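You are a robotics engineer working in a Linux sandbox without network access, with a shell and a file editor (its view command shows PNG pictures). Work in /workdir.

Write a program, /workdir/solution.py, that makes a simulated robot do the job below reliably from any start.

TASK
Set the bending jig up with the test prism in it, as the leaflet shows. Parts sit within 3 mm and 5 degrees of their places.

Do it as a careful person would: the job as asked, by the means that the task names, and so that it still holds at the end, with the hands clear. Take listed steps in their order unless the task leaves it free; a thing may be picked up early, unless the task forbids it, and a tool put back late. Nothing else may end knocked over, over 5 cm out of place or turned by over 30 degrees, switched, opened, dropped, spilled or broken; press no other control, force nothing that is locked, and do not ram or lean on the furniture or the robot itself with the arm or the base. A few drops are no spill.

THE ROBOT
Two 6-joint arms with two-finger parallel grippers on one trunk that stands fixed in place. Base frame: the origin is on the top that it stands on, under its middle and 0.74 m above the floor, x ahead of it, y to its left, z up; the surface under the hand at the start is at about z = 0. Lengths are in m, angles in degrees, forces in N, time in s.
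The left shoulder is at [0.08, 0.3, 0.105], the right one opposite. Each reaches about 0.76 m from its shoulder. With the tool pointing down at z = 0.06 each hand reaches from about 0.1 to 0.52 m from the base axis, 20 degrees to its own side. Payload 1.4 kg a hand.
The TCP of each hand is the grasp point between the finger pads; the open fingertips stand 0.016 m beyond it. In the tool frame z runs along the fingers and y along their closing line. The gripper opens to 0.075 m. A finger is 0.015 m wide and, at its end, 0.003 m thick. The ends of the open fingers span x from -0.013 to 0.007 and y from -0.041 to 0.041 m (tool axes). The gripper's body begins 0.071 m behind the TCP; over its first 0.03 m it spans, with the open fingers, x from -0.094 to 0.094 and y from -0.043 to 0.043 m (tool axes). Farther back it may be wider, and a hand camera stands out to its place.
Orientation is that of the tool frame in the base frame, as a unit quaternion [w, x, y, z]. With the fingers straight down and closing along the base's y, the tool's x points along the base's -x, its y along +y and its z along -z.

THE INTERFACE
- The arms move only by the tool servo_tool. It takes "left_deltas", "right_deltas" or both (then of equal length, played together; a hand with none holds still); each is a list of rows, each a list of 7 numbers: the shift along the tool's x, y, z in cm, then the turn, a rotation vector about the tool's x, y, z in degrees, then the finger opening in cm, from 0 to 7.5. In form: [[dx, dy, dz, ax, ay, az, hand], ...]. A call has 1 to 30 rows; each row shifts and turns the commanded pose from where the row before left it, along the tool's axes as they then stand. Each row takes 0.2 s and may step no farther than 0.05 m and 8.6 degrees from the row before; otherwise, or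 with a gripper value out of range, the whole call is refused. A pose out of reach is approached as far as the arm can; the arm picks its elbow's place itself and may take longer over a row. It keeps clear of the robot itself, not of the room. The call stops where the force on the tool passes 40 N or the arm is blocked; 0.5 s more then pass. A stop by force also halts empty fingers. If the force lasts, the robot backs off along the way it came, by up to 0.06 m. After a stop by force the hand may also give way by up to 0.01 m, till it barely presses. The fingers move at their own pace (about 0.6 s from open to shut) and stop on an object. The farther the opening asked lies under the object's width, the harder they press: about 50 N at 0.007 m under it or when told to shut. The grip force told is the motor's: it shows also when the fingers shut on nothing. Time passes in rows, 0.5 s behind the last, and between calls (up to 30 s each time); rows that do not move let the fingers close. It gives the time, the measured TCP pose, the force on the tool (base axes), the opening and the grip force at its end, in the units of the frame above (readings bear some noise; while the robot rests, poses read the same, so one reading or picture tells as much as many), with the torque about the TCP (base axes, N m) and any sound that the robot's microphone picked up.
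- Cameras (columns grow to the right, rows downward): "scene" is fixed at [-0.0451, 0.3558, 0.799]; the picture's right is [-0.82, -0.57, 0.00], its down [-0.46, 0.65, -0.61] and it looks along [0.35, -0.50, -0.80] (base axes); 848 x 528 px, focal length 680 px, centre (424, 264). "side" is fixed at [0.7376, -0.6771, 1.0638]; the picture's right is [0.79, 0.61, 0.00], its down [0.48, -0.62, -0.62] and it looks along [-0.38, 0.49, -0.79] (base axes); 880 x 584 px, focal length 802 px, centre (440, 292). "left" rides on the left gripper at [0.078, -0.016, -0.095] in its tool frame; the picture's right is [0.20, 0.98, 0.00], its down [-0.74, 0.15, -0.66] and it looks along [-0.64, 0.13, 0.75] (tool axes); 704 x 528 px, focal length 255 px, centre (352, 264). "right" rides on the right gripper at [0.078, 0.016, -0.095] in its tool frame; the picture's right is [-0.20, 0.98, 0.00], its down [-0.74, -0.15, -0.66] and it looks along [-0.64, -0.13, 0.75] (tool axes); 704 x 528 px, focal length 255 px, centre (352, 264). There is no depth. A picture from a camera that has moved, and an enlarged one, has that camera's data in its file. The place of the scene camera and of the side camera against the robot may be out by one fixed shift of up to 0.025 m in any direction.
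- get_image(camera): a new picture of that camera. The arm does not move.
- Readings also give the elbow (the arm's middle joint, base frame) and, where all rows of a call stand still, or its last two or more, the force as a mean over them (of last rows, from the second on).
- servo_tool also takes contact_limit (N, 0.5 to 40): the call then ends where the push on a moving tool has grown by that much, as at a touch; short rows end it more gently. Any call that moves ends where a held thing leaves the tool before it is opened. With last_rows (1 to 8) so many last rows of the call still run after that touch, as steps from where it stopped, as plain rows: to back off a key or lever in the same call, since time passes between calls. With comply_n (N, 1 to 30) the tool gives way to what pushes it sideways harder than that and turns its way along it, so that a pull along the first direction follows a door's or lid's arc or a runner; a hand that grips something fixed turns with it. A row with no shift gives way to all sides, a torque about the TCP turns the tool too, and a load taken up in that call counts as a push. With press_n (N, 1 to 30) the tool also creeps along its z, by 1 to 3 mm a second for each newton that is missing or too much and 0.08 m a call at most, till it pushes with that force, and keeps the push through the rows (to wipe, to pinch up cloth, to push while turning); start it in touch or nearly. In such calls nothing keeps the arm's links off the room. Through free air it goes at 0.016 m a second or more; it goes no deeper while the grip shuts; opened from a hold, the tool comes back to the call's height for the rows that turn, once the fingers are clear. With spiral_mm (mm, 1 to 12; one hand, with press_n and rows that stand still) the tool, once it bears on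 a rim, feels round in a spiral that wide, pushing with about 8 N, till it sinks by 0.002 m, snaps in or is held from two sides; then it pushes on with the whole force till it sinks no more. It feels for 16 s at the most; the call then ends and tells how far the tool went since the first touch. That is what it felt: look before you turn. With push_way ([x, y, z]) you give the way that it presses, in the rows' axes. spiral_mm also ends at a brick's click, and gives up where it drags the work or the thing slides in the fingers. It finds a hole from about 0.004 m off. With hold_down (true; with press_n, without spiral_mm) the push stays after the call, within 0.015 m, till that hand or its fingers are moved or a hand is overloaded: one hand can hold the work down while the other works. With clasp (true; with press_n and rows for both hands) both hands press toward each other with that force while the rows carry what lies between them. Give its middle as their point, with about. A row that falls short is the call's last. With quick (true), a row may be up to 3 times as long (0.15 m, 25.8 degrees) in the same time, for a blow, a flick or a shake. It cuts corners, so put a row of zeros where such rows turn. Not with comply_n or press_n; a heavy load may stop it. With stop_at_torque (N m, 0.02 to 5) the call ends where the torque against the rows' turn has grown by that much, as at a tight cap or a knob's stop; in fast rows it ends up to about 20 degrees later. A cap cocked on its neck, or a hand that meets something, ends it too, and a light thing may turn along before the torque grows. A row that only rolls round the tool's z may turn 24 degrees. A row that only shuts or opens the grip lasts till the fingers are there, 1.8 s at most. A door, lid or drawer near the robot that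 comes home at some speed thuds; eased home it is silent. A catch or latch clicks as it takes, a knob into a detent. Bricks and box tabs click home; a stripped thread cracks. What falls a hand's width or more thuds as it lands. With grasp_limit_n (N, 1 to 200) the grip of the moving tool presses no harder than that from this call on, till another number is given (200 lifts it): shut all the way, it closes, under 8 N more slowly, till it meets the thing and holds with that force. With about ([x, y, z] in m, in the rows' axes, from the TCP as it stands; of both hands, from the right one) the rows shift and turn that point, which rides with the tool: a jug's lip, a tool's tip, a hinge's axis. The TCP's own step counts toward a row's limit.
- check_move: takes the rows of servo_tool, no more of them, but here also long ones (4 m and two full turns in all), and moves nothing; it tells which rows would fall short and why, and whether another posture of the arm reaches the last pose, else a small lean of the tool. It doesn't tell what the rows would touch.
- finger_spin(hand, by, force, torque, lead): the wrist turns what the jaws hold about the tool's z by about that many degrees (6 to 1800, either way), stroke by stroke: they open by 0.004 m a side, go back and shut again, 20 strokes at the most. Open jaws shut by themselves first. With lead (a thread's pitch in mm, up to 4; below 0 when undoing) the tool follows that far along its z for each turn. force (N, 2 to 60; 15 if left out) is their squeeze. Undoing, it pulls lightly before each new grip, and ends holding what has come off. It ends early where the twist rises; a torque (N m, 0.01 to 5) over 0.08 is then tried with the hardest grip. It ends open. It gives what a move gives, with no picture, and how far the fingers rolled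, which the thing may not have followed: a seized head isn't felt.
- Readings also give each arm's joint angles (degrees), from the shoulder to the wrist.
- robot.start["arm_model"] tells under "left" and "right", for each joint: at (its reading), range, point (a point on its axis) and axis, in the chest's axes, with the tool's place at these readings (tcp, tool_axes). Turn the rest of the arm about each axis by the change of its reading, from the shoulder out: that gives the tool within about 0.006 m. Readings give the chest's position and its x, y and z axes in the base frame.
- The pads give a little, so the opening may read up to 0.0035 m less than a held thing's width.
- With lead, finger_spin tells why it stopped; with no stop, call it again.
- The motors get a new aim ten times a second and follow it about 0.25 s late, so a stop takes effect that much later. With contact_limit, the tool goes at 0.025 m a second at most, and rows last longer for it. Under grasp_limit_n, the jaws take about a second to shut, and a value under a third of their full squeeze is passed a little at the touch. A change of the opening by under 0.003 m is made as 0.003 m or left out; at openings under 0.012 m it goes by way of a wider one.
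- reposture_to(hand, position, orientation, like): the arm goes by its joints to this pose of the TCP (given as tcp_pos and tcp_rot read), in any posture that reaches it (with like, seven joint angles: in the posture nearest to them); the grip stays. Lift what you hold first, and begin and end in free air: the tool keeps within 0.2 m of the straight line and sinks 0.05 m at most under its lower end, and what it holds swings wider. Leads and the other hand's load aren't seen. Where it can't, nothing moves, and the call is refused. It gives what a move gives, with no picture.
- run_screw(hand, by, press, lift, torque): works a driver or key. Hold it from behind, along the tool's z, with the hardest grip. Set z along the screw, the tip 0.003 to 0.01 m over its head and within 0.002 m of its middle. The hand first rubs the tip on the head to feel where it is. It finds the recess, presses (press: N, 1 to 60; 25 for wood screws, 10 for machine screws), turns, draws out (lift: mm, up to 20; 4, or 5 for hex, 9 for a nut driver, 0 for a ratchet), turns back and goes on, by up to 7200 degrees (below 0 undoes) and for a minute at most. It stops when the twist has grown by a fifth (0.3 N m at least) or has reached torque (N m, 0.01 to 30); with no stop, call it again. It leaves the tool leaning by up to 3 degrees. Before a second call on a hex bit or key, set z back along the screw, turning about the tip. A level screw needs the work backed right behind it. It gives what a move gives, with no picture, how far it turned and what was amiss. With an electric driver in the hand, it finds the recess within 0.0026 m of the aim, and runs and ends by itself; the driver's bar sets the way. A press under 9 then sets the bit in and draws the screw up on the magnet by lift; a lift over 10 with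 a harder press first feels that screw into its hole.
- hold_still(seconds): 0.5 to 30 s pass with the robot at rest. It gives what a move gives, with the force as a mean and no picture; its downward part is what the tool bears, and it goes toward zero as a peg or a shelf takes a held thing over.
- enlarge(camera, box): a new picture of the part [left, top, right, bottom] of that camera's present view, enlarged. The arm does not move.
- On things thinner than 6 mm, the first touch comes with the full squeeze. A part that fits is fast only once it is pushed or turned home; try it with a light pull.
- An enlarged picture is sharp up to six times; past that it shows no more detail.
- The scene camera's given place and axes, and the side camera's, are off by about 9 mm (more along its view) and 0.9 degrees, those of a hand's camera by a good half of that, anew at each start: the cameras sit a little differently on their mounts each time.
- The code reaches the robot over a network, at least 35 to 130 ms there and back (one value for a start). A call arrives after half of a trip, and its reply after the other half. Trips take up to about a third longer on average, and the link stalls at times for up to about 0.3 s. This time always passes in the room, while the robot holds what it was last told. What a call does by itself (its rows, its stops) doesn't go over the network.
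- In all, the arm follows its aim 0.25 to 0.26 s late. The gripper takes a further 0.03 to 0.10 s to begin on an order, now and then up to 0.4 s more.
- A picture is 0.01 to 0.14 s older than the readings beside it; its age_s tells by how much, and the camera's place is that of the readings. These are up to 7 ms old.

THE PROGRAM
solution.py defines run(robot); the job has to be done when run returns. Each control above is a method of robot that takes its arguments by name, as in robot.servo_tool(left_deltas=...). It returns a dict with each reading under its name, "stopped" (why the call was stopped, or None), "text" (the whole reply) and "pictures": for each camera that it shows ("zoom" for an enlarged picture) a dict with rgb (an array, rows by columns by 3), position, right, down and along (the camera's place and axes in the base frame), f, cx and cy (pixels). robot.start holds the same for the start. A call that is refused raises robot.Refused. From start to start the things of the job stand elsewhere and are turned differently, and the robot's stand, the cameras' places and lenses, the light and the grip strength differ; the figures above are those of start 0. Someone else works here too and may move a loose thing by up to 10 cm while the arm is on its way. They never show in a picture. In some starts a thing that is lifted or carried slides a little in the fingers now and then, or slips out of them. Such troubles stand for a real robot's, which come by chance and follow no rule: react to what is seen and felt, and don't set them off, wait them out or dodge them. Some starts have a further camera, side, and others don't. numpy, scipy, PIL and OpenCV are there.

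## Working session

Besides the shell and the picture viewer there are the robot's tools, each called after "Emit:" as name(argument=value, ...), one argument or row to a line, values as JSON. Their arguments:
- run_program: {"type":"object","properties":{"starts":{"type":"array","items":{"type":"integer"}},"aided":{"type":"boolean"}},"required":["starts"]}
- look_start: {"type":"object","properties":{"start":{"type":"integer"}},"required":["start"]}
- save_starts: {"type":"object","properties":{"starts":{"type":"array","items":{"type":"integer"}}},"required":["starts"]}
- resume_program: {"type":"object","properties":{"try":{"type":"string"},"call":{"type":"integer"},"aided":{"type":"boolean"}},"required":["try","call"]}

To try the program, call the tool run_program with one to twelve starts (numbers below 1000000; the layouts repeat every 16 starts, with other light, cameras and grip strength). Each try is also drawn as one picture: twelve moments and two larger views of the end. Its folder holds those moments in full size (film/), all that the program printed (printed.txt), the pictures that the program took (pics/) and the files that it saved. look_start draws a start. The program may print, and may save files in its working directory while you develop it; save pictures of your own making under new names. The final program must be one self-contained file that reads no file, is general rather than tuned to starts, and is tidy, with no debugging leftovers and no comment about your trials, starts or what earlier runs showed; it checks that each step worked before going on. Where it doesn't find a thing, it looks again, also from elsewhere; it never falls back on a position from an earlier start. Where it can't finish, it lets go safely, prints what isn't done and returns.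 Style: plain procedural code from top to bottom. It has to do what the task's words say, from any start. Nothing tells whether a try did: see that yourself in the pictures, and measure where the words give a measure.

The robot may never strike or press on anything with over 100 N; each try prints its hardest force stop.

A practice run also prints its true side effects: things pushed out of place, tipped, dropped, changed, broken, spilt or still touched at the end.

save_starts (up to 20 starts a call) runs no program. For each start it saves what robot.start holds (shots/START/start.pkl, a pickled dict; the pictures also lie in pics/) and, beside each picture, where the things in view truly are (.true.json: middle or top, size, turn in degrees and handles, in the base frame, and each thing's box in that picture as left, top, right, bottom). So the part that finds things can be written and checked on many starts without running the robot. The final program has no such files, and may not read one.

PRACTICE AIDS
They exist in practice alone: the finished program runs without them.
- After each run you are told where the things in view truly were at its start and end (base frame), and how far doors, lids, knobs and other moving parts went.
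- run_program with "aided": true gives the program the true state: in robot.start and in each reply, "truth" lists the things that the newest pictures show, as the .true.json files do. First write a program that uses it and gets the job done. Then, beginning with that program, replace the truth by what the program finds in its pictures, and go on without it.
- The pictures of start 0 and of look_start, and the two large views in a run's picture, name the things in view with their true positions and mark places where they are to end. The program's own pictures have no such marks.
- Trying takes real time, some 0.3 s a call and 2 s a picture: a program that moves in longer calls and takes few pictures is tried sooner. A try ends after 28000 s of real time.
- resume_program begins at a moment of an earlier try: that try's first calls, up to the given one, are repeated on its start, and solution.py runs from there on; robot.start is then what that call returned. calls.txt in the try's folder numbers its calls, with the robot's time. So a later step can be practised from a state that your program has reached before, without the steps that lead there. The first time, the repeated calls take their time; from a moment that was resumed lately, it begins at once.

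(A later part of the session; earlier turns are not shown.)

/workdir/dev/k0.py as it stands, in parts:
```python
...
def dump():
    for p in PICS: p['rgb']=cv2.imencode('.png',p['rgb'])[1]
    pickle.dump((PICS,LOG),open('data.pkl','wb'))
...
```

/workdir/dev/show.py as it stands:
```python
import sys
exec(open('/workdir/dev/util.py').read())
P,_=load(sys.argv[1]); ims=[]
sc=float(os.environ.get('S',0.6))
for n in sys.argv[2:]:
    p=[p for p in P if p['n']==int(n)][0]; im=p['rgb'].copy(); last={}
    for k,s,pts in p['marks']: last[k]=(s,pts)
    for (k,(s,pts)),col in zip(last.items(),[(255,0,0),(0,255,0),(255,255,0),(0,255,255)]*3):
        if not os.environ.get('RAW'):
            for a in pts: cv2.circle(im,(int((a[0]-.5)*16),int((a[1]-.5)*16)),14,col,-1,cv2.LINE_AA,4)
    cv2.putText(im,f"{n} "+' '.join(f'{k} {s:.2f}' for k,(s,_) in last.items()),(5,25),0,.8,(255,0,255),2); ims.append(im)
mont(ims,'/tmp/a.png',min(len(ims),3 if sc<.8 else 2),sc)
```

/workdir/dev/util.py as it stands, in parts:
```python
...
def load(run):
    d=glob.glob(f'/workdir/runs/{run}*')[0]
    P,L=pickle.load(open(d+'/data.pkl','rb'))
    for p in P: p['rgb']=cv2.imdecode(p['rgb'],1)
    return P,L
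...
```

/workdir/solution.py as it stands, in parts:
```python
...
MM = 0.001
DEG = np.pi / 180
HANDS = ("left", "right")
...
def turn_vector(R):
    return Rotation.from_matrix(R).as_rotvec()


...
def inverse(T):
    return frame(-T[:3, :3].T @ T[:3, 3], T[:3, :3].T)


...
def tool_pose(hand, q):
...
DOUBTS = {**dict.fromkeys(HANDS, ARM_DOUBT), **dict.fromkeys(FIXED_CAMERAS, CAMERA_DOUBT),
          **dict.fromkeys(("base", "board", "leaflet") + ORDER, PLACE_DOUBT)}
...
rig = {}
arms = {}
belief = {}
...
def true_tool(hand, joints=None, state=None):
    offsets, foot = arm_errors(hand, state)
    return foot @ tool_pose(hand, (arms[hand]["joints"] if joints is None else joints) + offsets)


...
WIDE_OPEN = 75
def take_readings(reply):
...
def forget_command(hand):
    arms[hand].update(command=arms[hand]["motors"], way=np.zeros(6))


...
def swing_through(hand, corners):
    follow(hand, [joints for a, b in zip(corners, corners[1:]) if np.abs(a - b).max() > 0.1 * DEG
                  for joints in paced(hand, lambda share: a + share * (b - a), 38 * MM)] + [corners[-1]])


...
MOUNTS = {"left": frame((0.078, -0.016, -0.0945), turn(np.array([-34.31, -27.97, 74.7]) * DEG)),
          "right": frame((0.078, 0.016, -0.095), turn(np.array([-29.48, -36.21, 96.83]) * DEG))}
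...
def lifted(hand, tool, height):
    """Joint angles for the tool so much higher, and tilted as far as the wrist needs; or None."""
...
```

Emit:
run_program(
  starts=[13],
)

```text
start 13: the program ran to its end; ended at 495 s after 300 calls; force stops 0; side effects: none; picture: runs/007_start13/film.png
truly, at the start (base frame, m): bending jig base middle [0.215, 0.036, 0.026], turned -19.0 degrees; support roller middle [0.265, -0.259, 0.021], turned -105.0 degrees; guide column middle [0.252, -0.173, 0.063], turned -105.0 degrees; support roller middle [0.251, -0.312, 0.021], turned -105.0 degrees; guide column middle [0.32, -0.191, 0.063], turned -105.0 degrees; test prism middle [0.426, 0.283, 0.02], turned -179.0 degrees; crosshead middle [0.386, 0.051, 0.019], turned 167.0 degrees; pressure pad middle [0.462, 0.095, 0.011], turned 167.0 degrees; jig parts board middle [0.27, -0.24, 0.016], turned -105.0 degrees; leaflet middle [0.662, 0.115, 0.133], turned -79.0 degrees
truly, at the end (base frame, m): bending jig base middle [0.215, 0.036, 0.026], turned -19.0 degrees; support roller middle [0.261, 0.019, 0.035], turned -20.0 degrees; guide column middle [0.196, -0.018, 0.073], turned -64.0 degrees; support roller middle [0.168, 0.053, 0.035], turned -19.0 degrees; guide column middle [0.235, 0.092, 0.073], turned -64.0 degrees; test prism middle [0.216, 0.035, 0.06], turned 161.0 degrees; crosshead middle [0.216, 0.038, 0.099], turned 160.0 degrees; pressure pad middle [0.457, 0.086, 0.014], turned 165.0 degrees; leaflet middle [0.662, 0.115, 0.133], turned -79.0 degrees; jig parts board middle [0.27, -0.24, 0.016], turned -105.0 degrees
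0.1 -0.1  0.1]
[276 446s]   fit #63 right f382 crosshead s=0.83 sh=1.00 chi=0 [-0.  0.  0.] [ 0.  0. -0.]
[276 446s]   SEAT crosshead [ 0.1  0.4 57.5] [ 0.1  0.2 -0.1]
[277 452s]   glide r z=103 err [-0.6  0.9  5.7] 0.2 F [3. 7. 2.] w=31.6
[278 452s]   fit #64 right f405 base s=0.81 sh=0.29 chi=0 [ 0.2  0.3 -0. ] [-0. -0. -0.]
[278 452s]   fit #64 right f405 crosshead s=0.84 sh=0.86 chi=0 [-0.1  0.   0. ] [ 0.  0. -0.]
[278 452s]   SEAT crosshead [-1.1  0.3  3.7] [-0.1  0.2 -0. ]
[279 456s]   glide r z=162 err [ 0.7 -0.  -3.4] 0.6 F [-4. -5. -7.] w=31.6
[280 458s]   fingers right 43 42.8 0.0
[281 460s]   glide r z=183 err [0.4 0.6 7.1] 1.7 F [ -4. -10.  -8.] w=42.8
[282 460s]   fit #65 right f402 base s=0.77 sh=0.37 chi=1 [-0.4 -0.4 -0.8] [-0.   0.1 -0.1]
[282 460s]   fit #65 right f402 crosshead s=0.77 sh=0.89 chi=26 [ 1.8 -0.1  3. ] [ 0.8  0.2 -0. ]
[282 460s] PLAN pad ('left', np.float64(0.17), array([-27.,  43.,  68.,  59.,  -1.,  -5.]), array([-61.,   7.,  94.,  70.,   7.,  40.]), array([ 2.,  0., 24.]))
[284 468s]   travel r [ 184. -462.  225.] [-0.8 -1.4  2.9]
[286 477s]   travel l [455.  95.  50.] [-1.8 -0.9  0.8]
[287 477s]   fit #66 left f530 pad s=0.76 sh=1.00 chi=0 [1.  0.1 0.9] [-0.1 -0.2 -3.6]
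[288 479s]   gl l z=50 err [ 2.9 -1.8  0. ] 0.4 F [-6.  3. -1.] w=57.8
[289 480s]   gl l z=50 err [-1.1  0.1 -4.4] 0.7 F [ 2. -1.  0.] w=57.8
[290 481s]   gl l z=50 err [-0.8 -0.  -2.3] 0.4 F [ 4. -2. -1.] w=57.8
[291 482s]   gl l z=50 err [ 1.  -0.4  1.4] 0.5 F [ 2. -1. -1.] w=57.8
[292 484s]   gl l z=50 err [0.1 0.2 1.4] 0.2 F [-2.  1. -2.] w=57.8
[293 485s]   gl l z=24 err [-0.6  0.8  4.9] 0.3 F [ 1. -1.  2.] w=57.8
[294 487s]   gl l z=24 err [-0.3 -0.9 -0.6] 0.2 F [-2.  2.  1.] w=57.8
[295 488s]   gl l z=24 err [-0.2 -0.6 -1.1] 0.2 F [-5.  2. -0.] w=57.8
[296 489s]   gl l z=24 err [ 0.4 -0.4  0.9] 0.1 F [-4.  2. -1.] w=57.8
[297 490s]   gl l z=24 err [-0.  -0.4  0.9] 0.1 F [ 6. -2.  2.] w=57.8
[298 490s]   fit #67 left f471 pad s=0.83 sh=1.00 chi=1 [ 0.8 -0.5  0.4] [-0.1 -0.2  1.4]
[299 492s]   fingers left 0 32.4 60.1
[300 495s] STOPPED stopped in row 9 (left hand): the held thing left the tool; the commanded pose is now the measured one
[300 495s] MISHAP the left arm was stopped: stopped in row 9 (left hand): the held thing left the tool; the commanded pose is now the measured one
Stopped: the left arm was stopped: stopped in row 9 (left hand): the held thing left the tool; the commanded pose is now the measured one
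[300 495s] END real 389 cpu 36
```

View /workdir/runs/007_start13/film.png

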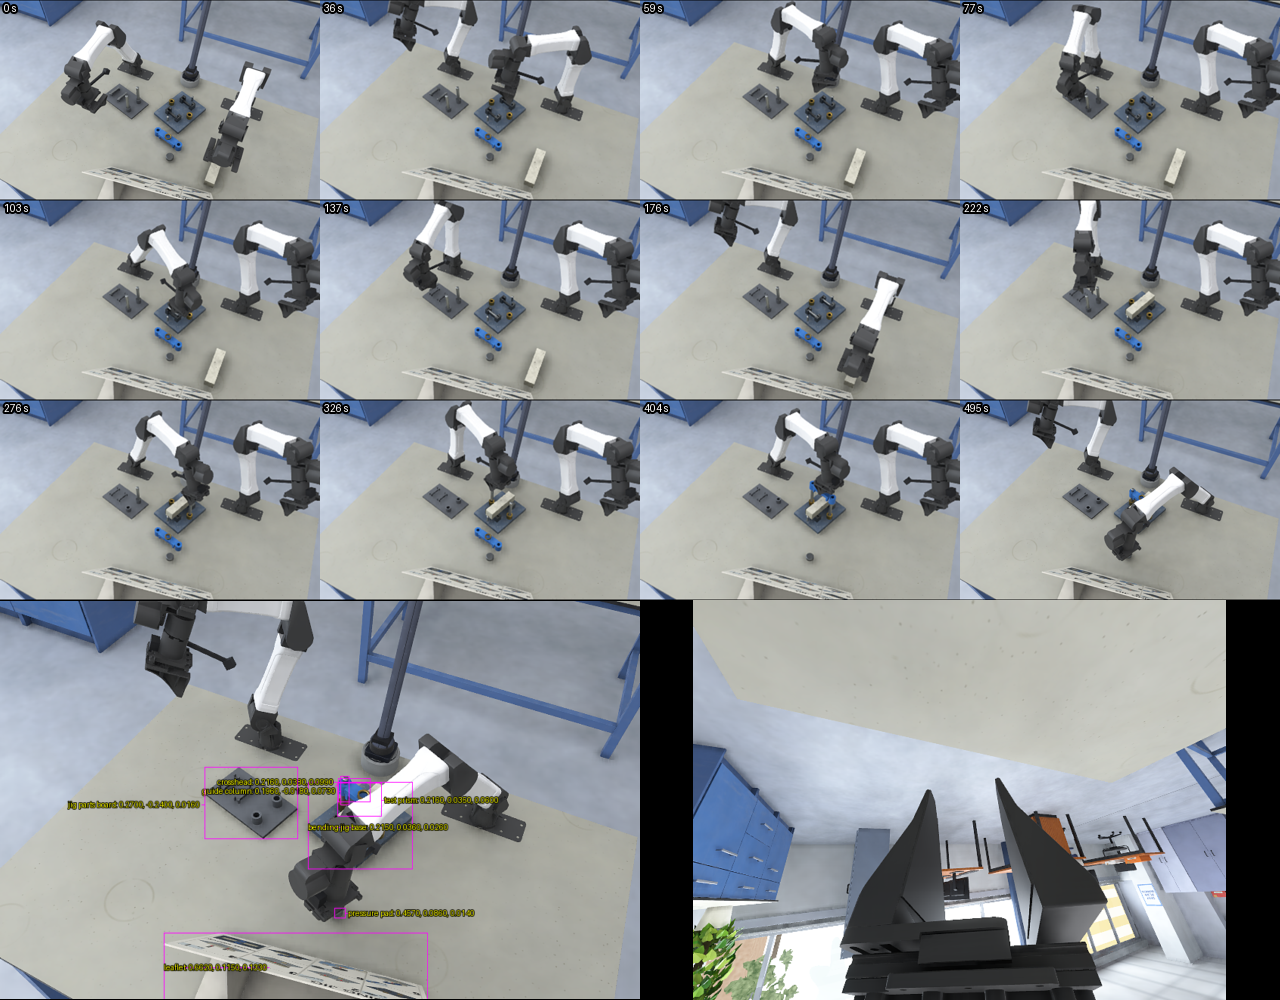

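```bash
cd /workdir; head -135 runs/007_start13/printed.txt | cut -c1-130
```

```text
[2 6s]   travel l [181. 473. 236.] [-1.6 -2.6  1.6]
[3 6s]   fit #1 left f581 fingers s=0.82 sh=0.92 chi=1 [ 4.3 -0.8 -0.6] [-0.1 -0.1 -0.1]
[5 12s]   travel r [ 181. -473.  236.] [-0.4  0.7  0.6]
[6 12s]   fit #2 right f584 fingers s=0.93 sh=0.87 chi=4 [-2.2  2.6 -8.5] [ 0.2 -0.3  0.1]
[8 12s]   cand #3 scene leaflet [(0.77, [676, 117, 0]), (0.33, [480, -90, 0]), (0.32, [720, 135, 0])]
[8 12s]   fit #3 scene f725 leaflet s=0.78 sh=0.86 chi=0 [3.5 3.8 1.7] [ 0.2  0.3 -0.8]
[8 12s]   cand #3 scene base [(0.75, [243, 25, 0]), (0.29, [229, 30, 0]), (0.26, [229, 35, 0])]
[8 12s]   fit #3 scene f725 base s=0.75 sh=1.00 chi=9 [-17.2 -11.5 -26.5] [-0.1 -0.2 -0.9]
[8 12s]   fit #3 scene f725 base s=0.75 sh=1.00 chi=1 [-0.4 -0.3 -0.7] [-0.1 -0.2  0. ]
[8 12s]   fit #4 side f605 base s=0.37 sh=1.00 chi=0 [-4.6  2.  -4.6] [-0.1  0.  -0.4]
[8 12s]   cand #4 side base [(0.8, [210, 29, 0])]
[8 12s]   fit #4 side f605 base s=0.80 sh=1.00 chi=1 [-16.    2.2  -7.4] [-0.1  0.5 -0.5]
[8 12s]   fit #None scene f725 base s=0.75 sh=1.00 chi=0 [-0.1 -0.1 -0.2] [-0.1 -0.1  0. ]
[8 12s]   fit #None side f605 base s=0.81 sh=1.00 chi=0 [ 0. -0. -0.] [-0.   0.1 -0. ]
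[8 12s]   cand #3 scene board [(0.74, [278, -245, 0]), (0.54, [278, -250, 0]), (0.36, [263, -300, 0])]
[8 12s]   fit #3 scene f725 board s=0.73 sh=1.00 chi=0 [2.3 0.8 0.4] [ 0.1 -0.   3.1]
[8 12s]   cand #3 scene crosshead [(0.77, [392, 44, 0]), (0.51, [400, 44, 0]), (0.31, [368, 60, 0])]
[8 12s]   fit #3 scene f725 crosshead s=0.77 sh=1.00 chi=0 [ 0.6  0.3 -0.6] [ 0.  -0.  -1.4]
[8 12s]   cand #3 scene prism [(0.92, [431, 276, 20]), (0.71, [467, 280, 20]), (0.24, [427, 296, 20])]
[8 12s]   fit #3 scene f725 prism s=0.91 sh=1.00 chi=0 [-0.3  1.7 -0.2] [-0.  -0.   1.2]
[8 12s]   cand #3 scene pad [(0.79, [470, 92, 0]), (0.79, [467, 83, 0]), (0.29, [102, -382, 0])]
[8 12s]   fit #3 scene f725 pad s=0.79 sh=1.00 chi=0 [-1.9 -2.4  0.1] [-0. -0.  0.]
[10 38s]   travel l [205.  56. 175.] [ 0.4  0.4 -0.5]
[11 38s]   fit #5 left f255 base s=0.79 sh=0.97 chi=2 [-5.6 -1.3  2.9] [-0.7 -0.2 -2.7]
[11 38s]   cand #5 left base [(0.78, [217, 29, 0])]
[11 38s]   fit #5 left f255 base s=0.79 sh=0.97 chi=2 [-5.6 -1.3  2.9] [-0.7 -0.2 -2.7]
[12 43s]   travel l [178. 103. 175.] [0.  0.2 1.9]
[13 43s]   fit #6 left f255 base s=0.77 sh=0.96 chi=2 [-0.6  0.1  0.5] [ 0.3 -0.1  0.3]
[14 48s]   travel l [184. 472. 233.] [ 1.3  0.2 -1.8]
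[15 54s]   travel r [183. -41. 175.] [-1.8  0.8 -0.9]
[16 54s]   fit #7 right f255 base s=0.17 sh=0.98 chi=1 [ 0.3  5.  -3.3] [-0.   0.5 -1.9]
[16 54s]   cand #7 right base [(0.48, [216, 69, 0]), (0.28, [221, 88, 0])]
[16 54s]   fit #7 right f255 base s=0.75 sh=0.98 chi=5 [-16.8  26.3  18.7] [ 4.8 -0.  -0.1]
[17 59s]   travel r [201.   7. 175.] [ 1.7 -0.1  1.1]
[18 59s]   fit #8 right f255 base s=0.75 sh=1.00 chi=1 [0.1 2.  0.3] [0.4 0.4 0. ]
[18 59s] PLAN roller 1 ('right', np.float64(0.02), array([  7.,  -4., 129.,  51.,  -1.,  23.]), array([ 61.,  33.,  78.,  64.,  -1
[20 69s]   travel r [ 263. -261.   58.] [0.7 0.6 1.4]
[21 69s]   fit #9 right f373 board s=0.71 sh=0.78 chi=4 [ 5.2 -5.8 -1.8] [-0.2 -1.1  0.3]
[21 69s]   cand #9 right board [(0.69, [260, -247, 0])]
[21 69s]   fit #9 right f373 board s=0.71 sh=0.78 chi=4 [ 5.2 -5.8 -1.8] [-0.2 -1.1  0.3]
[21 69s]   fit #9 right f373 roller s=0.69 sh=1.00 chi=0 [ 0.  -0.   0.2] [ 0.5  0.  -0. ]
[22 70s]   gl r z=58 err [-0.9  0.3 -0.8] 0.6 F [2. 1. 1.] w=23.8
[23 72s]   gl r z=33 err [ 0.2 -0.2  0.4] 0.5 F [0. 0. 1.] w=23.8
[24 73s]   gl r z=33 err [-0.7 -0.4 -1.4] 0.5 F [-3.  0. -1.] w=23.8
[25 74s]   gl r z=33 err [-0.  -0.6  0. ] 0.2 F [ 1.  0. -1.] w=23.8
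[26 76s]   gl r z=33 err [-0.2  0.  -0. ] 0.2 F [-3. -1. -1.] w=23.8
[27 76s]   fit #10 right f331 board s=0.84 sh=0.77 chi=1 [ 0.  -0.6  0.3] [-0.  -0.1  0.1]
[27 76s]   fit #10 right f331 roller s=0.76 sh=1.00 chi=0 [-0.   0.1 -0. ] [-0.1 -0.   0. ]
[28 78s]   fingers right 0 8.5 59.9
[29 80s]   glide r z=65 err [ 0.4  0.3 -1.7] 0.3 F [ 1.  0. -4.] w=8.5
[30 87s]   travel r [258.  18.  80.] [-1.6 -1.2  2. ]
[31 87s]   fit #11 right f448 base s=0.80 sh=0.61 chi=2 [ 0.2 -0.8 -0.5] [ 0.2 -0.  -0.1]
[31 87s]   fit #11 right f448 roller s=0.74 sh=0.64 chi=0 [-0.5  0.  -0.4] [-0.1  0.3  0. ]
[31 87s]   SEAT roller 1 [-1.3 -1.4 34.9] [-0.5  0.3  0.1]
[32 89s]   gl r z=70 err [ 0.5  0.2 -0.3] 0.3 F [3. 4. 2.] w=8.5
[33 90s]   gl r z=70 err [-1.  -2.1 -3.7] 0.5 F [-1. -1. -3.] w=8.5
[34 91s]   gl r z=70 err [1.2 1.7 1.5] 0.4 F [-0. -2. -3.] w=8.5
[35 92s]   gl r z=70 err [ 0.1 -2.3  0.2] 0.4 F [-0.  1. -2.] w=8.5
[36 94s]   gl r z=70 err [1.2 2.7 3. ] 0.8 F [-3. -6. -1.] w=8.5
[37 94s]   fit #12 right f421 base s=0.80 sh=0.58 chi=1 [-0.5 -0.6  0. ] [0.1 0.  0. ]
[37 94s]   fit #12 right f421 roller s=0.78 sh=0.64 chi=0 [-0.  0.  0.] [-0.  -0.1  0. ]
[37 94s]   SEAT roller 1 [ 0.7  3.6 26. ] [ 0.8 -0.  -0.1]
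[38 95s]   gl r z=70 err [-0.5  0.8 -1.4] 0.1 F [2. 1. 1.] w=8.5
[39 96s]   gl r z=70 err [-0.1 -0.8 -0.8] 0.3 F [ 1.  3. -2.] w=8.5
[40 98s]   gl r z=70 err [-0.3 -0.3 -0.8] 0.1 F [ 1. -1. -2.] w=8.5
[41 99s]   gl r z=70 err [-0.5 -0.1 -0.7] 0.3 F [-0.  2. -2.] w=8.5
[42 100s]   gl r z=70 err [0.8 1.6 0.4] 0.6 F [3. 4. 0.] w=8.5
[43 100s]   fit #13 right f420 base s=0.81 sh=0.57 chi=1 [ 0.4 -0.   0.4] [ 0.2 -0.  -0. ]
[43 100s]   fit #13 right f420 roller s=0.79 sh=0.64 chi=0 [-0.2  0.  -0.1] [-0.   0.1  0. ]
[43 100s]   SEAT roller 1 [-0.   1.7 23.2] [ 0.4 -0.2  0.3]
[44 102s]   gl r z=70 err [-1.6 -1.8 -0.6] 0.6 F [-0.  0. -0.] w=8.5
[45 103s]   gl r z=70 err [ 0.8 -0.4  0.3] 0.3 F [-1. -1. -2.] w=8.5
[46 104s]   gl r z=70 err [0.1 0.9 1. ] 0.4 F [-3. -3. -2.] w=8.5
[47 106s]   gl r z=70 err [0.5 0.4 1.2] 0.2 F [3. 2. 1.] w=8.5
[48 107s]   gl r z=70 err [-0.3  0.7  1.1] 0.1 F [ 0. -0.  1.] w=8.5
[49 107s]   fit #14 right f423 base s=0.80 sh=0.57 chi=1 [-0.2 -0.1 -0.3] [ 0.1  0.1 -0. ]
[49 107s]   fit #14 right f423 roller s=0.79 sh=0.64 chi=0 [-0.1  0.  -0.1] [-0.   0.1  0. ]
[49 107s]   SEAT roller 1 [-0.4  0.6 24.5] [-0.   0.   0.1]
[50 110s]   glide r z=45 err [-0.9 -0.2  2.1] 0.1 F [ 1. -0.  2.] w=8.5
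[51 110s]   fit #15 right f381 base s=0.81 sh=0.51 chi=1 [-0.  -0.1 -0.3] [0.2 0.1 0. ]
[51 110s]   fit #15 right f381 roller s=0.68 sh=0.24 chi=0 [-0.1  0.  -0.1] [ 0.  -0.3 -0. ]
[51 110s]   SEAT roller 1 [-0.7 -0.5  0.5] [ 0.3 -0.   0.1]
[52 112s]   fingers right 22 21.499999999999996 0.0
[53 114s]   glide r z=71 err [-0.2 -0.3 -5.5] 0.3 F [-0.  0. -3.] w=21.5
[54 114s]   fit #16 right f357 base s=0.78 sh=0.67 chi=2 [-0.3 -0.7  0.5] [ 0.   0.  -0.1]
[54 114s]   fit #16 right f357 roller s=0.84 sh=0.54 chi=0 [ 0.   0.6 -0. ] [ 0.1  0.1 -0. ]
[54 114s] PLAN roller 2 ('right', np.float64(0.0), array([ -6.,  -9., 133.,  51.,  -0.,   9.]), array([75., 31., 81., 63., -1.,  4
[56 122s]   travel r [ 246. -314.   58.] [-0.1 -2.   5.3]
[57 122s]   fit #17 right f379 board s=0.80 sh=0.51 chi=1 [-0.4 -1.2  0. ] [-0.2 -0.   0.2]
[57 122s]   fit #17 right f379 roller s=0.78 sh=1.00 chi=0 [ 0.1 -0.  -0. ] [0.7 0.  0. ]
[58 124s]   gl r z=58 err [-0.8  1.1 -0.2] 0.4 F [ 3. -1.  1.] w=24.4
[59 125s]   gl r z=58 err [-0.1  0.4 -0.4] 0.3 F [-2.  1. -1.] w=24.4
[60 127s]   gl r z=33 err [-0.5 -0.1 -0.3] 0.2 F [-2. -1.  0.] w=24.4
[61 128s]   gl r z=33 err [ 0.1 -0.2 -1.1] 0.2 F [-1. -1. -0.] w=24.4
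[62 130s]   gl r z=33 err [0.9 0.6 1.1] 0.5 F [ 1. -1. -2.] w=24.4
[63 131s]   gl r z=33 err [ 0.2 -0.1 -0.8] 0.2 F [-2.  2. -1.] w=24.4
[64 132s]   gl r z=33 err [ 0.5  0.3 -0.2] 0.2 F [ 2. -1. -1.] w=24.4
[65 132s]   fit #18 right f330 board s=0.83 sh=0.52 chi=0 [ 0.4 -0.1  0. ] [-0.  -0.1 -0.1]
[65 132s]   fit #18 right f330 roller s=0.81 sh=1.00 chi=0 [0.1 0.1 0.1] [-0.1 -0.1  0. ]
[66 134s]   fingers right 0 8.5 60.2
[67 137s]   glide r z=65 err [-0.4 -0.1 -2.2] 0.3 F [ 1. -0. -2.] w=8.5
[69 145s]   travel r [164.  50.  80.] [-1.8  1.   2.1]
[70 145s]   fit #19 right f443 base s=0.79 sh=0.70 chi=1 [0.6 0.3 0.8] [ 0.3 -0.  -0.1]
[70 145s]   fit #19 right f443 roller s=0.70 sh=0.64 chi=0 [-0.5  0.1 -0.6] [0.1 0.3 0.1]
[70 145s]   SEAT roller 2 [-2.7 -0.5 33.9] [-0.3  0.2 -0.3]
[71 146s]   gl r z=70 err [ 1.2 -0.6  0.6] 0.3 F [-1.  2.  0.] w=8.5
[72 148s]   gl r z=70 err [ 0.4 -0.   0.1] 0.2 F [2. 3. 1.] w=8.5
[73 149s]   gl r z=70 err [-0.8 -2.  -4.5] 0.4 F [1. 5. 0.] w=8.5
[74 150s]   gl r z=70 err [0.1 1.  0.7] 0.3 F [ 0. -5. -0.] w=8.5
[75 152s]   gl r z=70 err [-0.2 -0.3  0.5] 0.1 F [-2. -1. -0.] w=8.5
[76 152s]   fit #20 right f424 base s=0.79 sh=0.67 chi=1 [-0.2 -0.7 -0.5] [-0.   0.1 -0.1]
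[76 152s]   fit #20 right f424 roller s=0.64 sh=0.65 chi=0 [-0.3 -0.  -0.4] [-0.1  0.3 -0. ]
[76 152s]   SEAT roller 2 [ 0.1 -0.2 24.2] [-0.3 -0.1  0.2]
[77 155s]   glide r z=45 err [0.5 0.5 2.9] 0.3 F [1. 1. 1.] w=8.5
[78 155s]   fit #21 right f378 base s=0.81 sh=0.62 chi=0 [-0.2  0.3 -0.1] [0.1 0.  0. ]
[78 155s]   fit #21 right f378 roller s=0.81 sh=0.16 chi=0 [-0.1 -0.   0.1] [-0.  -0.2 -0. ]
[78 155s]   SEAT roller 2 [0.5 0.5 1. ] [0.3 0.1 0. ]
[79 157s]   fingers right 22 21.499999999999996 0.2
[80 159s]   glide r z=72 err [ 0.1  0.9 -5.1] 0.2 F [-0.  0. -3.] w=21.5
[81 159s]   fit #22 right f354 base s=0.77 sh=0.74 chi=1 [ 0.  -0.3  0.3] [0.  0.1 0. ]
[81 159s]   fit #22 right f354 roller s=0.71 sh=0.55 chi=1 [-0.1 -0.3  0.4] [-2.3 -0.3  0. ]
[81 159s] PLAN prism ('left', np.float64(0.03), array([-2., 33., 84., 62.,  0., -1.]), array([-55.,  16.,  99.,  65.,   1., -33.])
[83 169s]   travel r [ 184. -463.  225.] [-5.8  1.4  4.4]
[84 174s]   travel l [421. 282.  68.] [-4.3 -2.2 -1.4]
[85 174s]   fit #23 left f413 prism s=0.86 sh=1.00 chi=1 [-1.3  1.1 -2. ] [ 0.2  0.1 -0.3]
[85 174s]   cand #23 left prism [(0.85, [420, 284, 20])]
[85 174s]   fit #23 left f413 prism s=0.86 sh=1.00 chi=1 [-1.3  1.1 -2. ] [ 0.2  0.1 -0.3]
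[86 176s]   gl l z=68 err [ 0.1 -0.7 -1.5] 0.4 F [-6. -0. -2.] w=64.0
[87 177s]   gl l z=68 err [ 0.8 -0.1 -1.4] 0.3 F [ 2. -1.  0.] w=64.0
[88 178s]   gl l z=68 err [ 0.6 -0.1 -2.6] 0.3 F [ 6. -1.  1.] w=64.0
[89 180s]   gl l z=68 err [-1.2  0.8 -0.8] 0.5 F [ 2.  0. -1.] w=64.0
[90 181s]   gl l z=68 err [ 1.8 -0.6  2.3] 0.5 F [ 2. -0. -1.] w=64.0
[91 183s]   gl l z=27 err [0.5 0.4 4.8] 0.6 F [ 0. -1.  2.] w=64.0
[92 184s]   gl l z=27 err [-1.4  0.4 -1.1] 0.1 F [ 0. -0.  2.] w=64.0
[93 185s]   gl l z=27 err [-0.2  0.1 -0.3] 0.1 F [-7.  1. -2.] w=64.0
```

```bash
cd /workdir; python3 dev/show.py 007 13 $(grep -m1 -A0 "column s=" runs/007_start13/printed.txt | grep -o '#[0-9]*' | tr -d '#') $(grep -B1 -m2 "SEAT column" runs/007_start13/printed.txt | grep -o '#[0-9]*' | tail -1| tr -d '#') 63 64 67; grep SEAT runs/007_start13/printed.txt | tail -n +9 | cut -c1-90; ls runs/007_start13/film
```

```text
[98 195s]   SEAT prism [-0.8  1.8 25.1] [0.5 0.3 0.2]
[104 201s]   SEAT prism [ 0.2  0.7 16.4] [ 0.1 -0.   0.1]
[106 204s]   SEAT prism [1.5 0.2 2.1] [-0.3 -0.6 -0. ]
[135 253s]   SEAT column 1 [-4.3 -2.4 31.9] [-1.8  0.3 -0. ]
[141 260s]   SEAT column 1 [ 0.7  0.3 27.6] [-0.2  0.  -0.2]
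[147 267s]   SEAT column 1 [ 1.3 -0.3 26. ] [-0.1  0.  -0.2]
[153 273s]   SEAT column 1 [-0.   0.9 28.4] [ 0.2 -0.   0.1]
[159 280s]   SEAT column 1 [ 0.2  1.  28.8] [ 0.3 -0.  -0. ]
[165 286s]   SEAT column 1 [-1.  -0.7 26.9] [-0.3  0.3  0.2]
[173 296s]   SEAT column 1 [ 0.1  2.1 -0.4] [ 1.6 -0.3 -0.1]
[189 322s]   SEAT column 2 [-3.4 -1.  38.2] [-0.7  0.3  0.2]
[195 329s]   SEAT column 2 [-0.7  0.  28.1] [0.4 0.  0.1]
[197 332s]   SEAT column 2 [ 0.4 -0.1  0.9] [-0.3  0.1 -0.1]
[217 364s]   SEAT crosshead [-0.8  1.8 68.1] [-0.3  0.3  0.7]
[223 370s]   SEAT crosshead [-0.2  0.2 56.8] [-0.1 -0.2  0.2]
[225 376s]   SEAT crosshead [-1.1  0.2  3.8] [ 0.4 -0.1 -0. ]
[227 381s]   SEAT crosshead [-0.1  0.9 51.4] [ 0.6 -0.1 -0.1]
[233 387s]   SEAT crosshead [-0.9  0.4 57.1] [ 0.   0.3 -0.1]
[238 393s]   SEAT crosshead [-0.  -0.2 58.2] [-0.1 -0.1  0.1]
[240 399s]   SEAT crosshead [-0.1  0.   3.9] [ 0.5  0.2 -0.1]
[242 403s]   SEAT crosshead [ 1.   1.3 52.4] [ 0.8  0.3 -0.3]
[248 410s]   SEAT crosshead [-0.3  0.3 56.8] [-0.2  0.1 -0.2]
[250 415s]   SEAT crosshead [-0.1 -0.2  3.7] [ 0.1 -0.  -0.1]
[252 420s]   SEAT crosshead [ 0.6  1.4 53. ] [ 0.5 -0.1 -0.1]
[258 426s]   SEAT crosshead [-1.1 -0.4 56.3] [-0.3  0.3 -0. ]
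[264 433s]   SEAT crosshead [ 0.4  0.7 58.4] [ 0.3 -0.1 -0.1]
[270 439s]   SEAT crosshead [ 1.4  2.1 58.1] [ 0.4 -0.1 -0. ]
[276 446s]   SEAT crosshead [ 0.1  0.4 57.5] [ 0.1  0.2 -0.1]
[278 452s]   SEAT crosshead [-1.1  0.3  3.7] [-0.1  0.2 -0. ]
00_0s.png
01_36s.png
02_59s.png
03_77s.png
04_103s.png
05_137s.png
06_176s.png
07_222s.png
08_276s.png
09_326s.png
10_404s.png
11_495s.png
```

View /tmp/a.png

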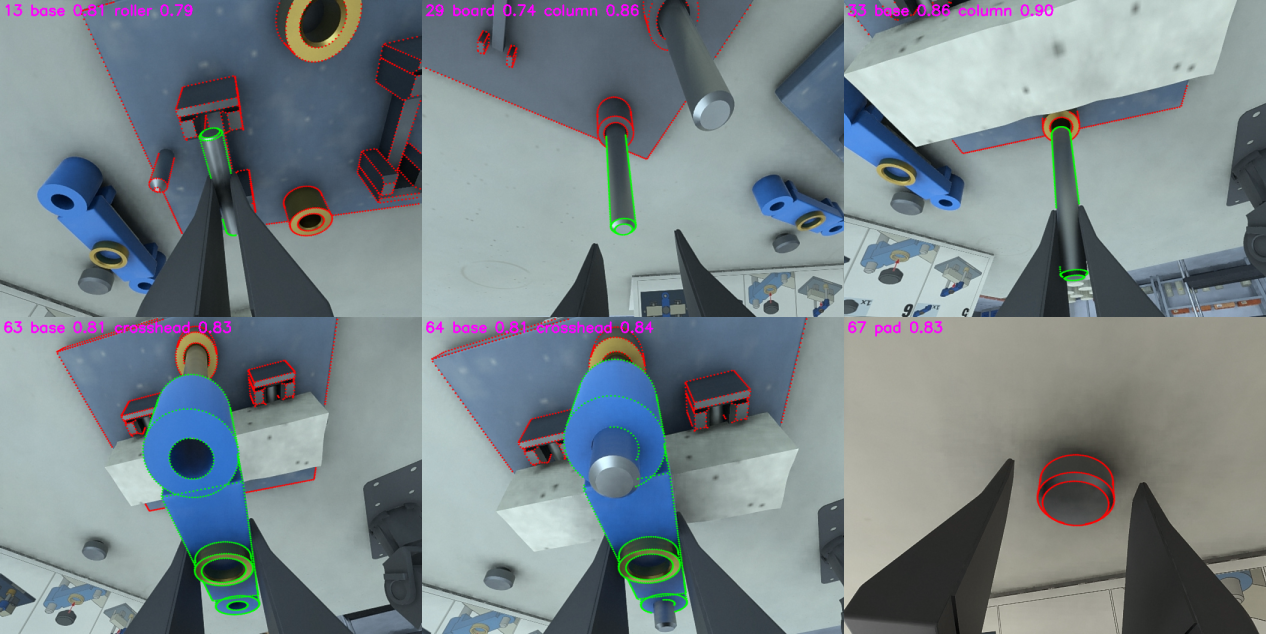

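```bash
cd /workdir; cat > dev/fric.py <<'E'
import pickle
def run(robot):
    rig["robot"] = robot
    spreads = np.concatenate(list(DOUBTS.values()))
    belief.update(mean=0 * spreads, doubt=np.diag(spreads ** 2))
    arms.update({hand: {"opening": WIDE_OPEN, "mount": MOUNTS[hand]} for hand in HANDS})
    take_readings(robot.start)
    for hand in HANDS:
        forget_command(hand)
        swing_through(hand, [arms[hand]["joints"]] + [lifted(hand, true_tool(hand), rise * MM) for rise in (25, 70)])
    Q={'left':np.array([-30,25,75,58,5,20])*DEG,'right':np.array([50,0,95,62,-5,30])*DEG}
    LOG=[]; rng=np.random.default_rng(0)
    def raw(paths,tag):
        k={}
        for h in HANDS:
            rows=[]
            for c in paths[h]:
                st=inverse(tool_pose(h,arms[h]['command']))@tool_pose(h,c); arms[h]['command']=c
                rows.append([*(st[:3,3]*100),*(turn_vector(st[:3,:3])/DEG),7.5])
            k[h+'_deltas']=np.array(rows).tolist()
        r=robot.servo_tool(**k); take_readings(r)
        if r['stopped']: print(r['stopped'])
        LOG.append((tag,r['t'],{h:(arms[h]['command'].copy(),arms[h]['motors'].copy()) for h in HANDS}))
    def ease(a,b,n): s=np.linspace(0,1,n+1)[1:]; return [a+(b-a)*x for x in s*s*(3-2*s)]
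    C=lambda h:arms[h]['command']
    raw({h:ease(C(h),Q[h],30) for h in HANDS},'go')
    for k in range(8):
        T={h:Q[h]+rng.uniform(-2,2,6)*DEG for h in HANDS}
        raw({h:ease(C(h),T[h],5) for h in HANDS},'plain')
        raw({h:[T[h]]*3 for h in HANDS},'wait')
        raw({h:[T[h]+a*DEG*np.array([.5,1,1,.8,.8,.7]) for a in np.repeat(np.linspace(1.0,0,10)*(-1)**np.arange(10),2)] for h in HANDS},'dither')
    for k in range(8):
        T={h:Q[h]+rng.uniform(-1,1,6)*DEG for h in HANDS}
        off=np.array([1,1.8,1.8,-1.6,1.5,1.3])*DEG
        raw({h:ease(C(h),T[h]-off,3)+[T[h]-off]+ease(T[h]-off,T[h],5) for h in HANDS},'uni')
    for k in range(8):
        T={h:Q[h]+rng.uniform(-1,1,6)*DEG for h in HANDS}
        raw({h:ease(C(h),T[h]-off,3)+[T[h]-off]+ease(T[h]-off,T[h],16) for h in HANDS},'unislow')
    for s in(1,-1):
        for k in range(14):
            raw({h:[C(h)-s*np.sign(off)*0.15*DEG] for h in HANDS},'ramp')
    pickle.dump(LOG,open('fric.pkl','wb'))
E
cat src/*.py dev/fric.py > solution.py
```

```text
(no output)
```

Emit:
run_program(
  starts=[13,7],
)

```text
start 13: the program ran to its end; ended at 152 s after 71 calls; force stops 0; side effects: none; picture: runs/008_start13/film.png
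truly, at the start (base frame, m): bending jig base middle [0.215, 0.036, 0.026], turned -19.0 degrees; support roller middle [0.265, -0.259, 0.021], turned -105.0 degrees; guide column middle [0.252, -0.173, 0.063], turned -105.0 degrees; support roller middle [0.251, -0.312, 0.021], turned -105.0 degrees; guide column middle [0.32, -0.191, 0.063], turned -105.0 degrees; test prism middle [0.426, 0.283, 0.02], turned -179.0 degrees; crosshead middle [0.386, 0.051, 0.019], turned 167.0 degrees; pressure pad middle [0.462, 0.095, 0.011], turned 167.0 degrees; jig parts board middle [0.27, -0.24, 0.016], turned -105.0 degrees; leaflet middle [0.662, 0.115, 0.133], turned -79.0 degrees
truly, at the end (base frame, m): bending jig base middle [0.215, 0.036, 0.026], turned -19.0 degrees; support roller middle [0.265, -0.259, 0.021], turned -105.0 degrees; guide column middle [0.252, -0.173, 0.063], turned -105.0 degrees; support roller middle [0.251, -0.312, 0.021], turned -105.0 degrees; guide column middle [0.32, -0.191, 0.063], turned -105.0 degrees; test prism middle [0.426, 0.283, 0.02], turned -179.0 degrees; crosshead middle [0.385, -0.033, 0.019], turned 165.0 degrees; pressure pad middle [0.462, 0.095, 0.011], turned 167.0 degrees; leaflet middle [0.662, 0.115, 0.133], turned -79.0 degrees; jig parts board middle [0.27, -0.24, 0.016], turned -105.0 degrees

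start 7: the program ran to its end; ended at 146 s after 71 calls; force stops 0; side effects: none; picture: runs/008_start7/film.png
truly, at the start (base frame, m): bending jig base middle [0.208, -0.014, 0.026], turned 36.0 degrees; support roller middle [0.384, -0.299, 0.021], turned -84.0 degrees; guide column middle [0.342, -0.223, 0.063], turned -84.0 degrees; support roller middle [0.389, -0.354, 0.021], turned -84.0 degrees; guide column middle [0.411, -0.216, 0.063], turned -84.0 degrees; test prism middle [0.229, 0.361, 0.02], turned -5.0 degrees; crosshead middle [0.398, 0.261, 0.019], turned -42.0 degrees; pressure pad middle [0.356, 0.146, 0.011], turned 89.0 degrees; jig parts board middle [0.382, -0.279, 0.016], turned -84.0 degrees; leaflet middle [0.624, -0.059, 0.133], turned -101.0 degrees
truly, at the end (base frame, m): bending jig base middle [0.208, -0.014, 0.026], turned 36.0 degrees; support roller middle [0.384, -0.299, 0.021], turned -84.0 degrees; guide column middle [0.342, -0.223, 0.063], turned -84.0 degrees; support roller middle [0.389, -0.354, 0.021], turned -84.0 degrees; guide column middle [0.411, -0.216, 0.063], turned -84.0 degrees; test prism middle [0.229, 0.361, 0.02], turned -5.0 degrees; crosshead middle [0.398, 0.261, 0.019], turned -42.0 degrees; pressure pad middle [0.356, 0.146, 0.011], turned 89.0 degrees; leaflet middle [0.624, -0.059, 0.133], turned -101.0 degrees; jig parts board middle [0.382, -0.279, 0.016], turned -84.0 degrees
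```

```bash
cd /workdir; cat > /tmp/f.py <<'E'
exec(open('dev/util.py').read())
for run in('008_start13','008_start7'):
    L=pickle.load(open(f'runs/{run}/fric.pkl','rb'))
    for h in HANDS:
        print(run,h)
        for tag in('plain','wait','dither','uni','unislow'):
            X=np.array([(d[h][0]-d[h][1])/DEG for t,_,d in L if t==tag]); E=np.array([(tool_pose(h,d[h][1])-tool_pose(h,d[h][0]))[:3,3]/MM for t,_,d in L if t==tag])
            print('  ',tag.ljust(8),X.mean(0),X.std(0),E.std(0))
        W=np.array([(b[2][h][1]-a[2][h][1])/DEG for a,b in zip(L,L[1:]) if b[0]=='wait']); print('   wait move',np.abs(W).mean(0))
        if run=='008_start13' or h=='right':
            R=np.array([(d[h][0]-d[h][1])/DEG for t,_,d in L if t in('ramp','unislow')])[7:]
            for j in range(6): print('    ',' '.join('%3d'%round(x*100) for x in R[:,j]))
E
python3 /tmp/f.py
```

```text
008_start13 left
   plain    [ 0.04  0.02 -0.21  0.06  0.01  0.1 ] [0.22 0.74 0.52 0.45 0.56 0.45] [2.07 2.93 6.09]
   wait     [ 0.04  0.   -0.18  0.04  0.01  0.08] [0.2  0.73 0.54 0.45 0.57 0.46] [2.02 2.85 5.98]
   dither   [ 0.02 -0.16 -0.3   0.02 -0.06  0.09] [0.07 0.25 0.38 0.2  0.09 0.09] [0.71 0.89 2.2 ]
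   uni      [ 0.31  0.9  -0.02 -0.32  0.49  0.51] [0.04 0.24 0.26 0.19 0.09 0.09] [0.39 0.52 0.81]
   unislow  [ 0.37  1.05 -0.35 -0.23  0.65  0.6 ] [0.1  0.14 0.37 0.25 0.15 0.16] [0.55 0.4  2.19]
   wait move [0.02 0.04 0.04 0.04 0.02 0.03]
      38  25  13   0  -3 -11 -11  -9 -24 -24 -38 -14 -22  -4 -17  -4   7  21   6  21  35  39  37   7  20  35  33  35  50
     109  95  80  63  37  30  17  -1 -12 -18 -36 -60 -66 -33 -33 -23 -16  -1  14  24  33  52  76  87 108 104 128  96 119
     -66 -80 -97 -108 -96 -112 -69 -80 -90 -125 -117 -100 -101 -71 -84 -63 -41 -28 -17   6  13  22 -33 -22 -55 -29 -44  -9 -20
       5  18  35  47  36  49  10  25  20  52  42  23  26  23  32  11 -14 -26 -32 -50 -58 -65 -20 -33  -6 -35 -25 -55 -37
      60  46  32  17   2 -12  -4 -22 -35 -53 -68 -45 -70 -44 -57 -48 -30 -14 -31  -4  10  24  36  23  32  56  61  63  84
      57  44  32  18  10  -3 -24 -31 -18 -23 -37  -4 -23 -20 -33 -20  -4   9  13  35  49  58  67  28  42  46  32  52  66
008_start13 right
   plain    [-0.02  0.05 -0.33  0.33  0.02 -0.01] [0.2  0.44 0.39 0.5  0.4  0.48] [3.04 2.   3.01]
   wait     [-0.02  0.04 -0.33  0.33  0.01 -0.02] [0.19 0.43 0.37 0.5  0.4  0.48] [2.84 2.01 2.98]
   dither   [-0.    0.15 -0.45  0.08 -0.02  0.08] [0.05 0.21 0.2  0.11 0.1  0.08] [0.61 0.69 1.08]
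   uni      [ 0.32  0.81 -0.04 -0.12  0.53  0.47] [0.06 0.16 0.13 0.11 0.09 0.09] [0.29 0.48 0.99]
   unislow  [ 0.47  0.72 -0.12 -0.02  0.54  0.52] [0.14 0.12 0.24 0.16 0.17 0.14] [0.38 0.4  0.78]
   wait move [0.03 0.02 0.03 0.03 0.02 0.02]
      67  49  36  44  27  25  19  10   8   8  -6  -3   2 -17   2  16  22  21  30  45  60  35  41  54  44  49  64  47  27
      82  64  50  35  22  10  -4 -21 -40 -50 -64 -37 -57 -68 -63 -49 -33 -23   2  10  26  37  46  50  70  76  92  95  76
     -26 -39 -54 -66 -81 -65 -71 -65 -63 -79 -94 -77 -93 -107 -96 -79 -68 -51 -46 -28 -37 -19 -10   7 -20 -29 -42 -33 -35
      12  24  40  39  58  61  70  60  62  76  77  57  71  82  78  63  51  32  31  11  18   2  13   4  10  19  36  31  30
      71  51  34  27   6   0 -14 -27 -40 -43 -58 -36 -42 -64 -28 -13   0   1   9  33  49  27  26  44  34  45  60  67  24
      58  41  28  14  -4 -12  15   0 -13  -9 -22 -28 -23 -43 -18  -4   2  20  28  44  62  75  70  78  64  59  69  58  43
008_start7 left
   plain    [-0.03 -0.14 -0.1   0.01  0.01 -0.05] [0.28 0.81 0.41 0.48 0.54 0.34] [2.31 2.94 6.3 ]
   wait     [-0.03 -0.15 -0.14  0.03  0.02 -0.05] [0.26 0.79 0.43 0.52 0.55 0.35] [2.11 2.98 5.83]
   dither   [-0.01 -0.19 -0.3   0.11 -0.   -0.02] [0.06 0.16 0.24 0.15 0.11 0.09] [0.74 0.53 1.92]
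   uni      [ 0.32  0.95 -0.04 -0.19  0.55  0.34] [0.03 0.15 0.28 0.13 0.12 0.13] [0.66 0.41 1.42]
   unislow  [ 0.3   0.87 -0.43 -0.04  0.54  0.35] [0.07 0.19 0.11 0.15 0.15 0.1 ] [0.26 0.27 1.56]
   wait move [0.02 0.05 0.09 0.07 0.01 0.02]
008_start7 right
   plain    [ 0.2  -0.06 -0.28  0.25  0.2   0.31] [0.18 0.46 0.36 0.55 0.31 0.39] [3.07 1.85 3.35]
   wait     [ 0.2  -0.05 -0.27  0.25  0.17  0.3 ] [0.17 0.45 0.34 0.55 0.32 0.39] [3.04 1.82 3.22]
   dither   [ 0.19  0.05 -0.29  0.09  0.05  0.17] [0.13 0.07 0.2  0.15 0.08 0.12] [0.34 0.71 0.6 ]
   uni      [ 0.37  0.66  0.06 -0.34  0.55  0.47] [0.07 0.13 0.21 0.17 0.14 0.15] [0.25 0.23 0.73]
   unislow  [ 0.56  0.57  0.03 -0.23  0.61  0.62] [0.13 0.13 0.12 0.11 0.12 0.12] [0.5  0.52 0.64]
   wait move [0.01 0.01 0.02 0.02 0.02 0.02]
      82  67  55  54  50  41  41  23   9   2  -8   9   7  24  34  49  62  47  58  61  75  93  61  62  55  64  57  71  88
      68  53  37  24   5 -15 -34 -49 -59 -73 -85 -78 -108 -99 -96 -84 -74 -52 -32 -18  -7   8  26  43  50  34  55  47  61
     -12 -27 -39 -53 -65 -41 -52 -64 -84 -101 -74 -94 -38 -59 -56 -38 -19 -11  -6 -14  -3 -22 -19  -8 -16  -5 -18  -8   4
     -17  -2  11  27  42  37  41  54  73  88  77 100  54  74  65  50  31  21  14   9   1   4   5  -2  13   1   7  -5 -17
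      67  52  37  33  20  11  14  -2 -19 -27 -41 -31 -45 -12 -22  -7   9 -11  20  32  47  58  38  45  23  43  61  70  93
      73  58  41  28  13   2   6 -11   3 -10 -26 -22 -30 -12  -3  12  30  25  45  58  72  92  52  64  45  53  72  72  87
```

```bash
cd /workdir; grep -A3 "fingers.* \(26\|52\) " runs/007_start13/printed.txt | cut -c1-130; grep -B1 -A3 "fingers.* 0 " runs/007_start13/printed.txt | grep -v fit | cut -c1-130 | tail -22
```

```text
[107 206s]   fingers left 52 51.7 0.0
[108 208s]   glide l z=108 err [-1.5 -1.1  4.6] 0.6 F [-1.  0. -3.] w=51.7
[109 208s]   fit #28 left f375 base s=0.82 sh=0.57 chi=0 [-0.4  0.3 -0.2] [0.1 0.1 0.1]
[109 208s]   fit #28 left f375 prism s=0.82 sh=1.00 chi=2 [ 1.3 -0.6 -0.6] [-0.6  0.   1. ]
--
[174 298s]   fingers right 26 25.8 0.0
[175 300s]   glide r z=155 err [-0.1  0.9  4.4] 1.3 F [-3. -5. -3.] w=25.8
[176 300s]   fit #40 right f418 base s=0.86 sh=0.16 chi=0 [-0.5  0.2 -0.4] [ 0.   0.1 -0. ]
[176 300s]   fit #40 right f418 column s=0.85 sh=0.78 chi=0 [ 0.8 -0.  -0.1] [-0.  -0.6  0. ]
--
[198 334s]   fingers right 26 26.0 0.0
[199 337s]   glide r z=156 err [ 2.   2.  -2.2] 0.9 F [-3. -6. -4.] w=26.0
[200 337s]   fit #46 right f387 base s=0.74 sh=0.46 chi=0 [ 0.3  0.  -0.2] [-0.1  0.  -0.1]
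[200 337s]   fit #46 right f387 column s=0.89 sh=0.79 chi=0 [ 0.2 -0.2  0. ] [-0.  0. -0.]
--
[95 187s]   fingers left 0 39.800000000000004 59.9
[96 190s]   glide l z=59 err [  0.8  -0.1 -13.4] 0.6 F [-3.  0. -8.] w=39.8
[97 195s]   travel l [210.  35.  93.] [-0.1  2.2 -0.3]
--
[131 243s]   gl r z=95 err [ 0.3 -1.2 -1.3] 0.1 F [-3. -1. -2.] w=39.4
[132 245s]   fingers right 0 12.9 60.0
[133 248s]   glide r z=125 err [-1.2 -0.6 -3.4] 0.8 F [ 0. -0. -4.] w=12.9
[134 253s]   travel r [229.  85. 141.] [-3.3  1.2 -3.3]
--
[186 316s]   fingers right 0 12.9 60.2
[187 318s]   glide r z=127 err [ 0.1 -1.  -3.2] 0.3 F [-1.  1. -5.] w=12.9
[188 322s]   travel r [190. -23. 142.] [-2.5  0.7  1.9]
--
[214 357s]   fingers right 0 31.6 59.9
[215 359s]   glide r z=61 err [-1.4 -1.7 -1.4] 0.3 F [-5. -6. -5.] w=31.6
[216 364s]   travel r [210.  32. 173.] [0.2 1.6 0.6]
--
[299 492s]   fingers left 0 32.4 60.1
[300 495s] STOPPED stopped in row 9 (left hand): the held thing left the tool; the commanded pose is now the measured one
[300 495s] MISHAP the left arm was stopped: stopped in row 9 (left hand): the held thing left the tool; the commanded pose is now 
Stopped: the left arm was stopped: stopped in row 9 (left hand): the held thing left the tool; the commanded pose is now the measu
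```

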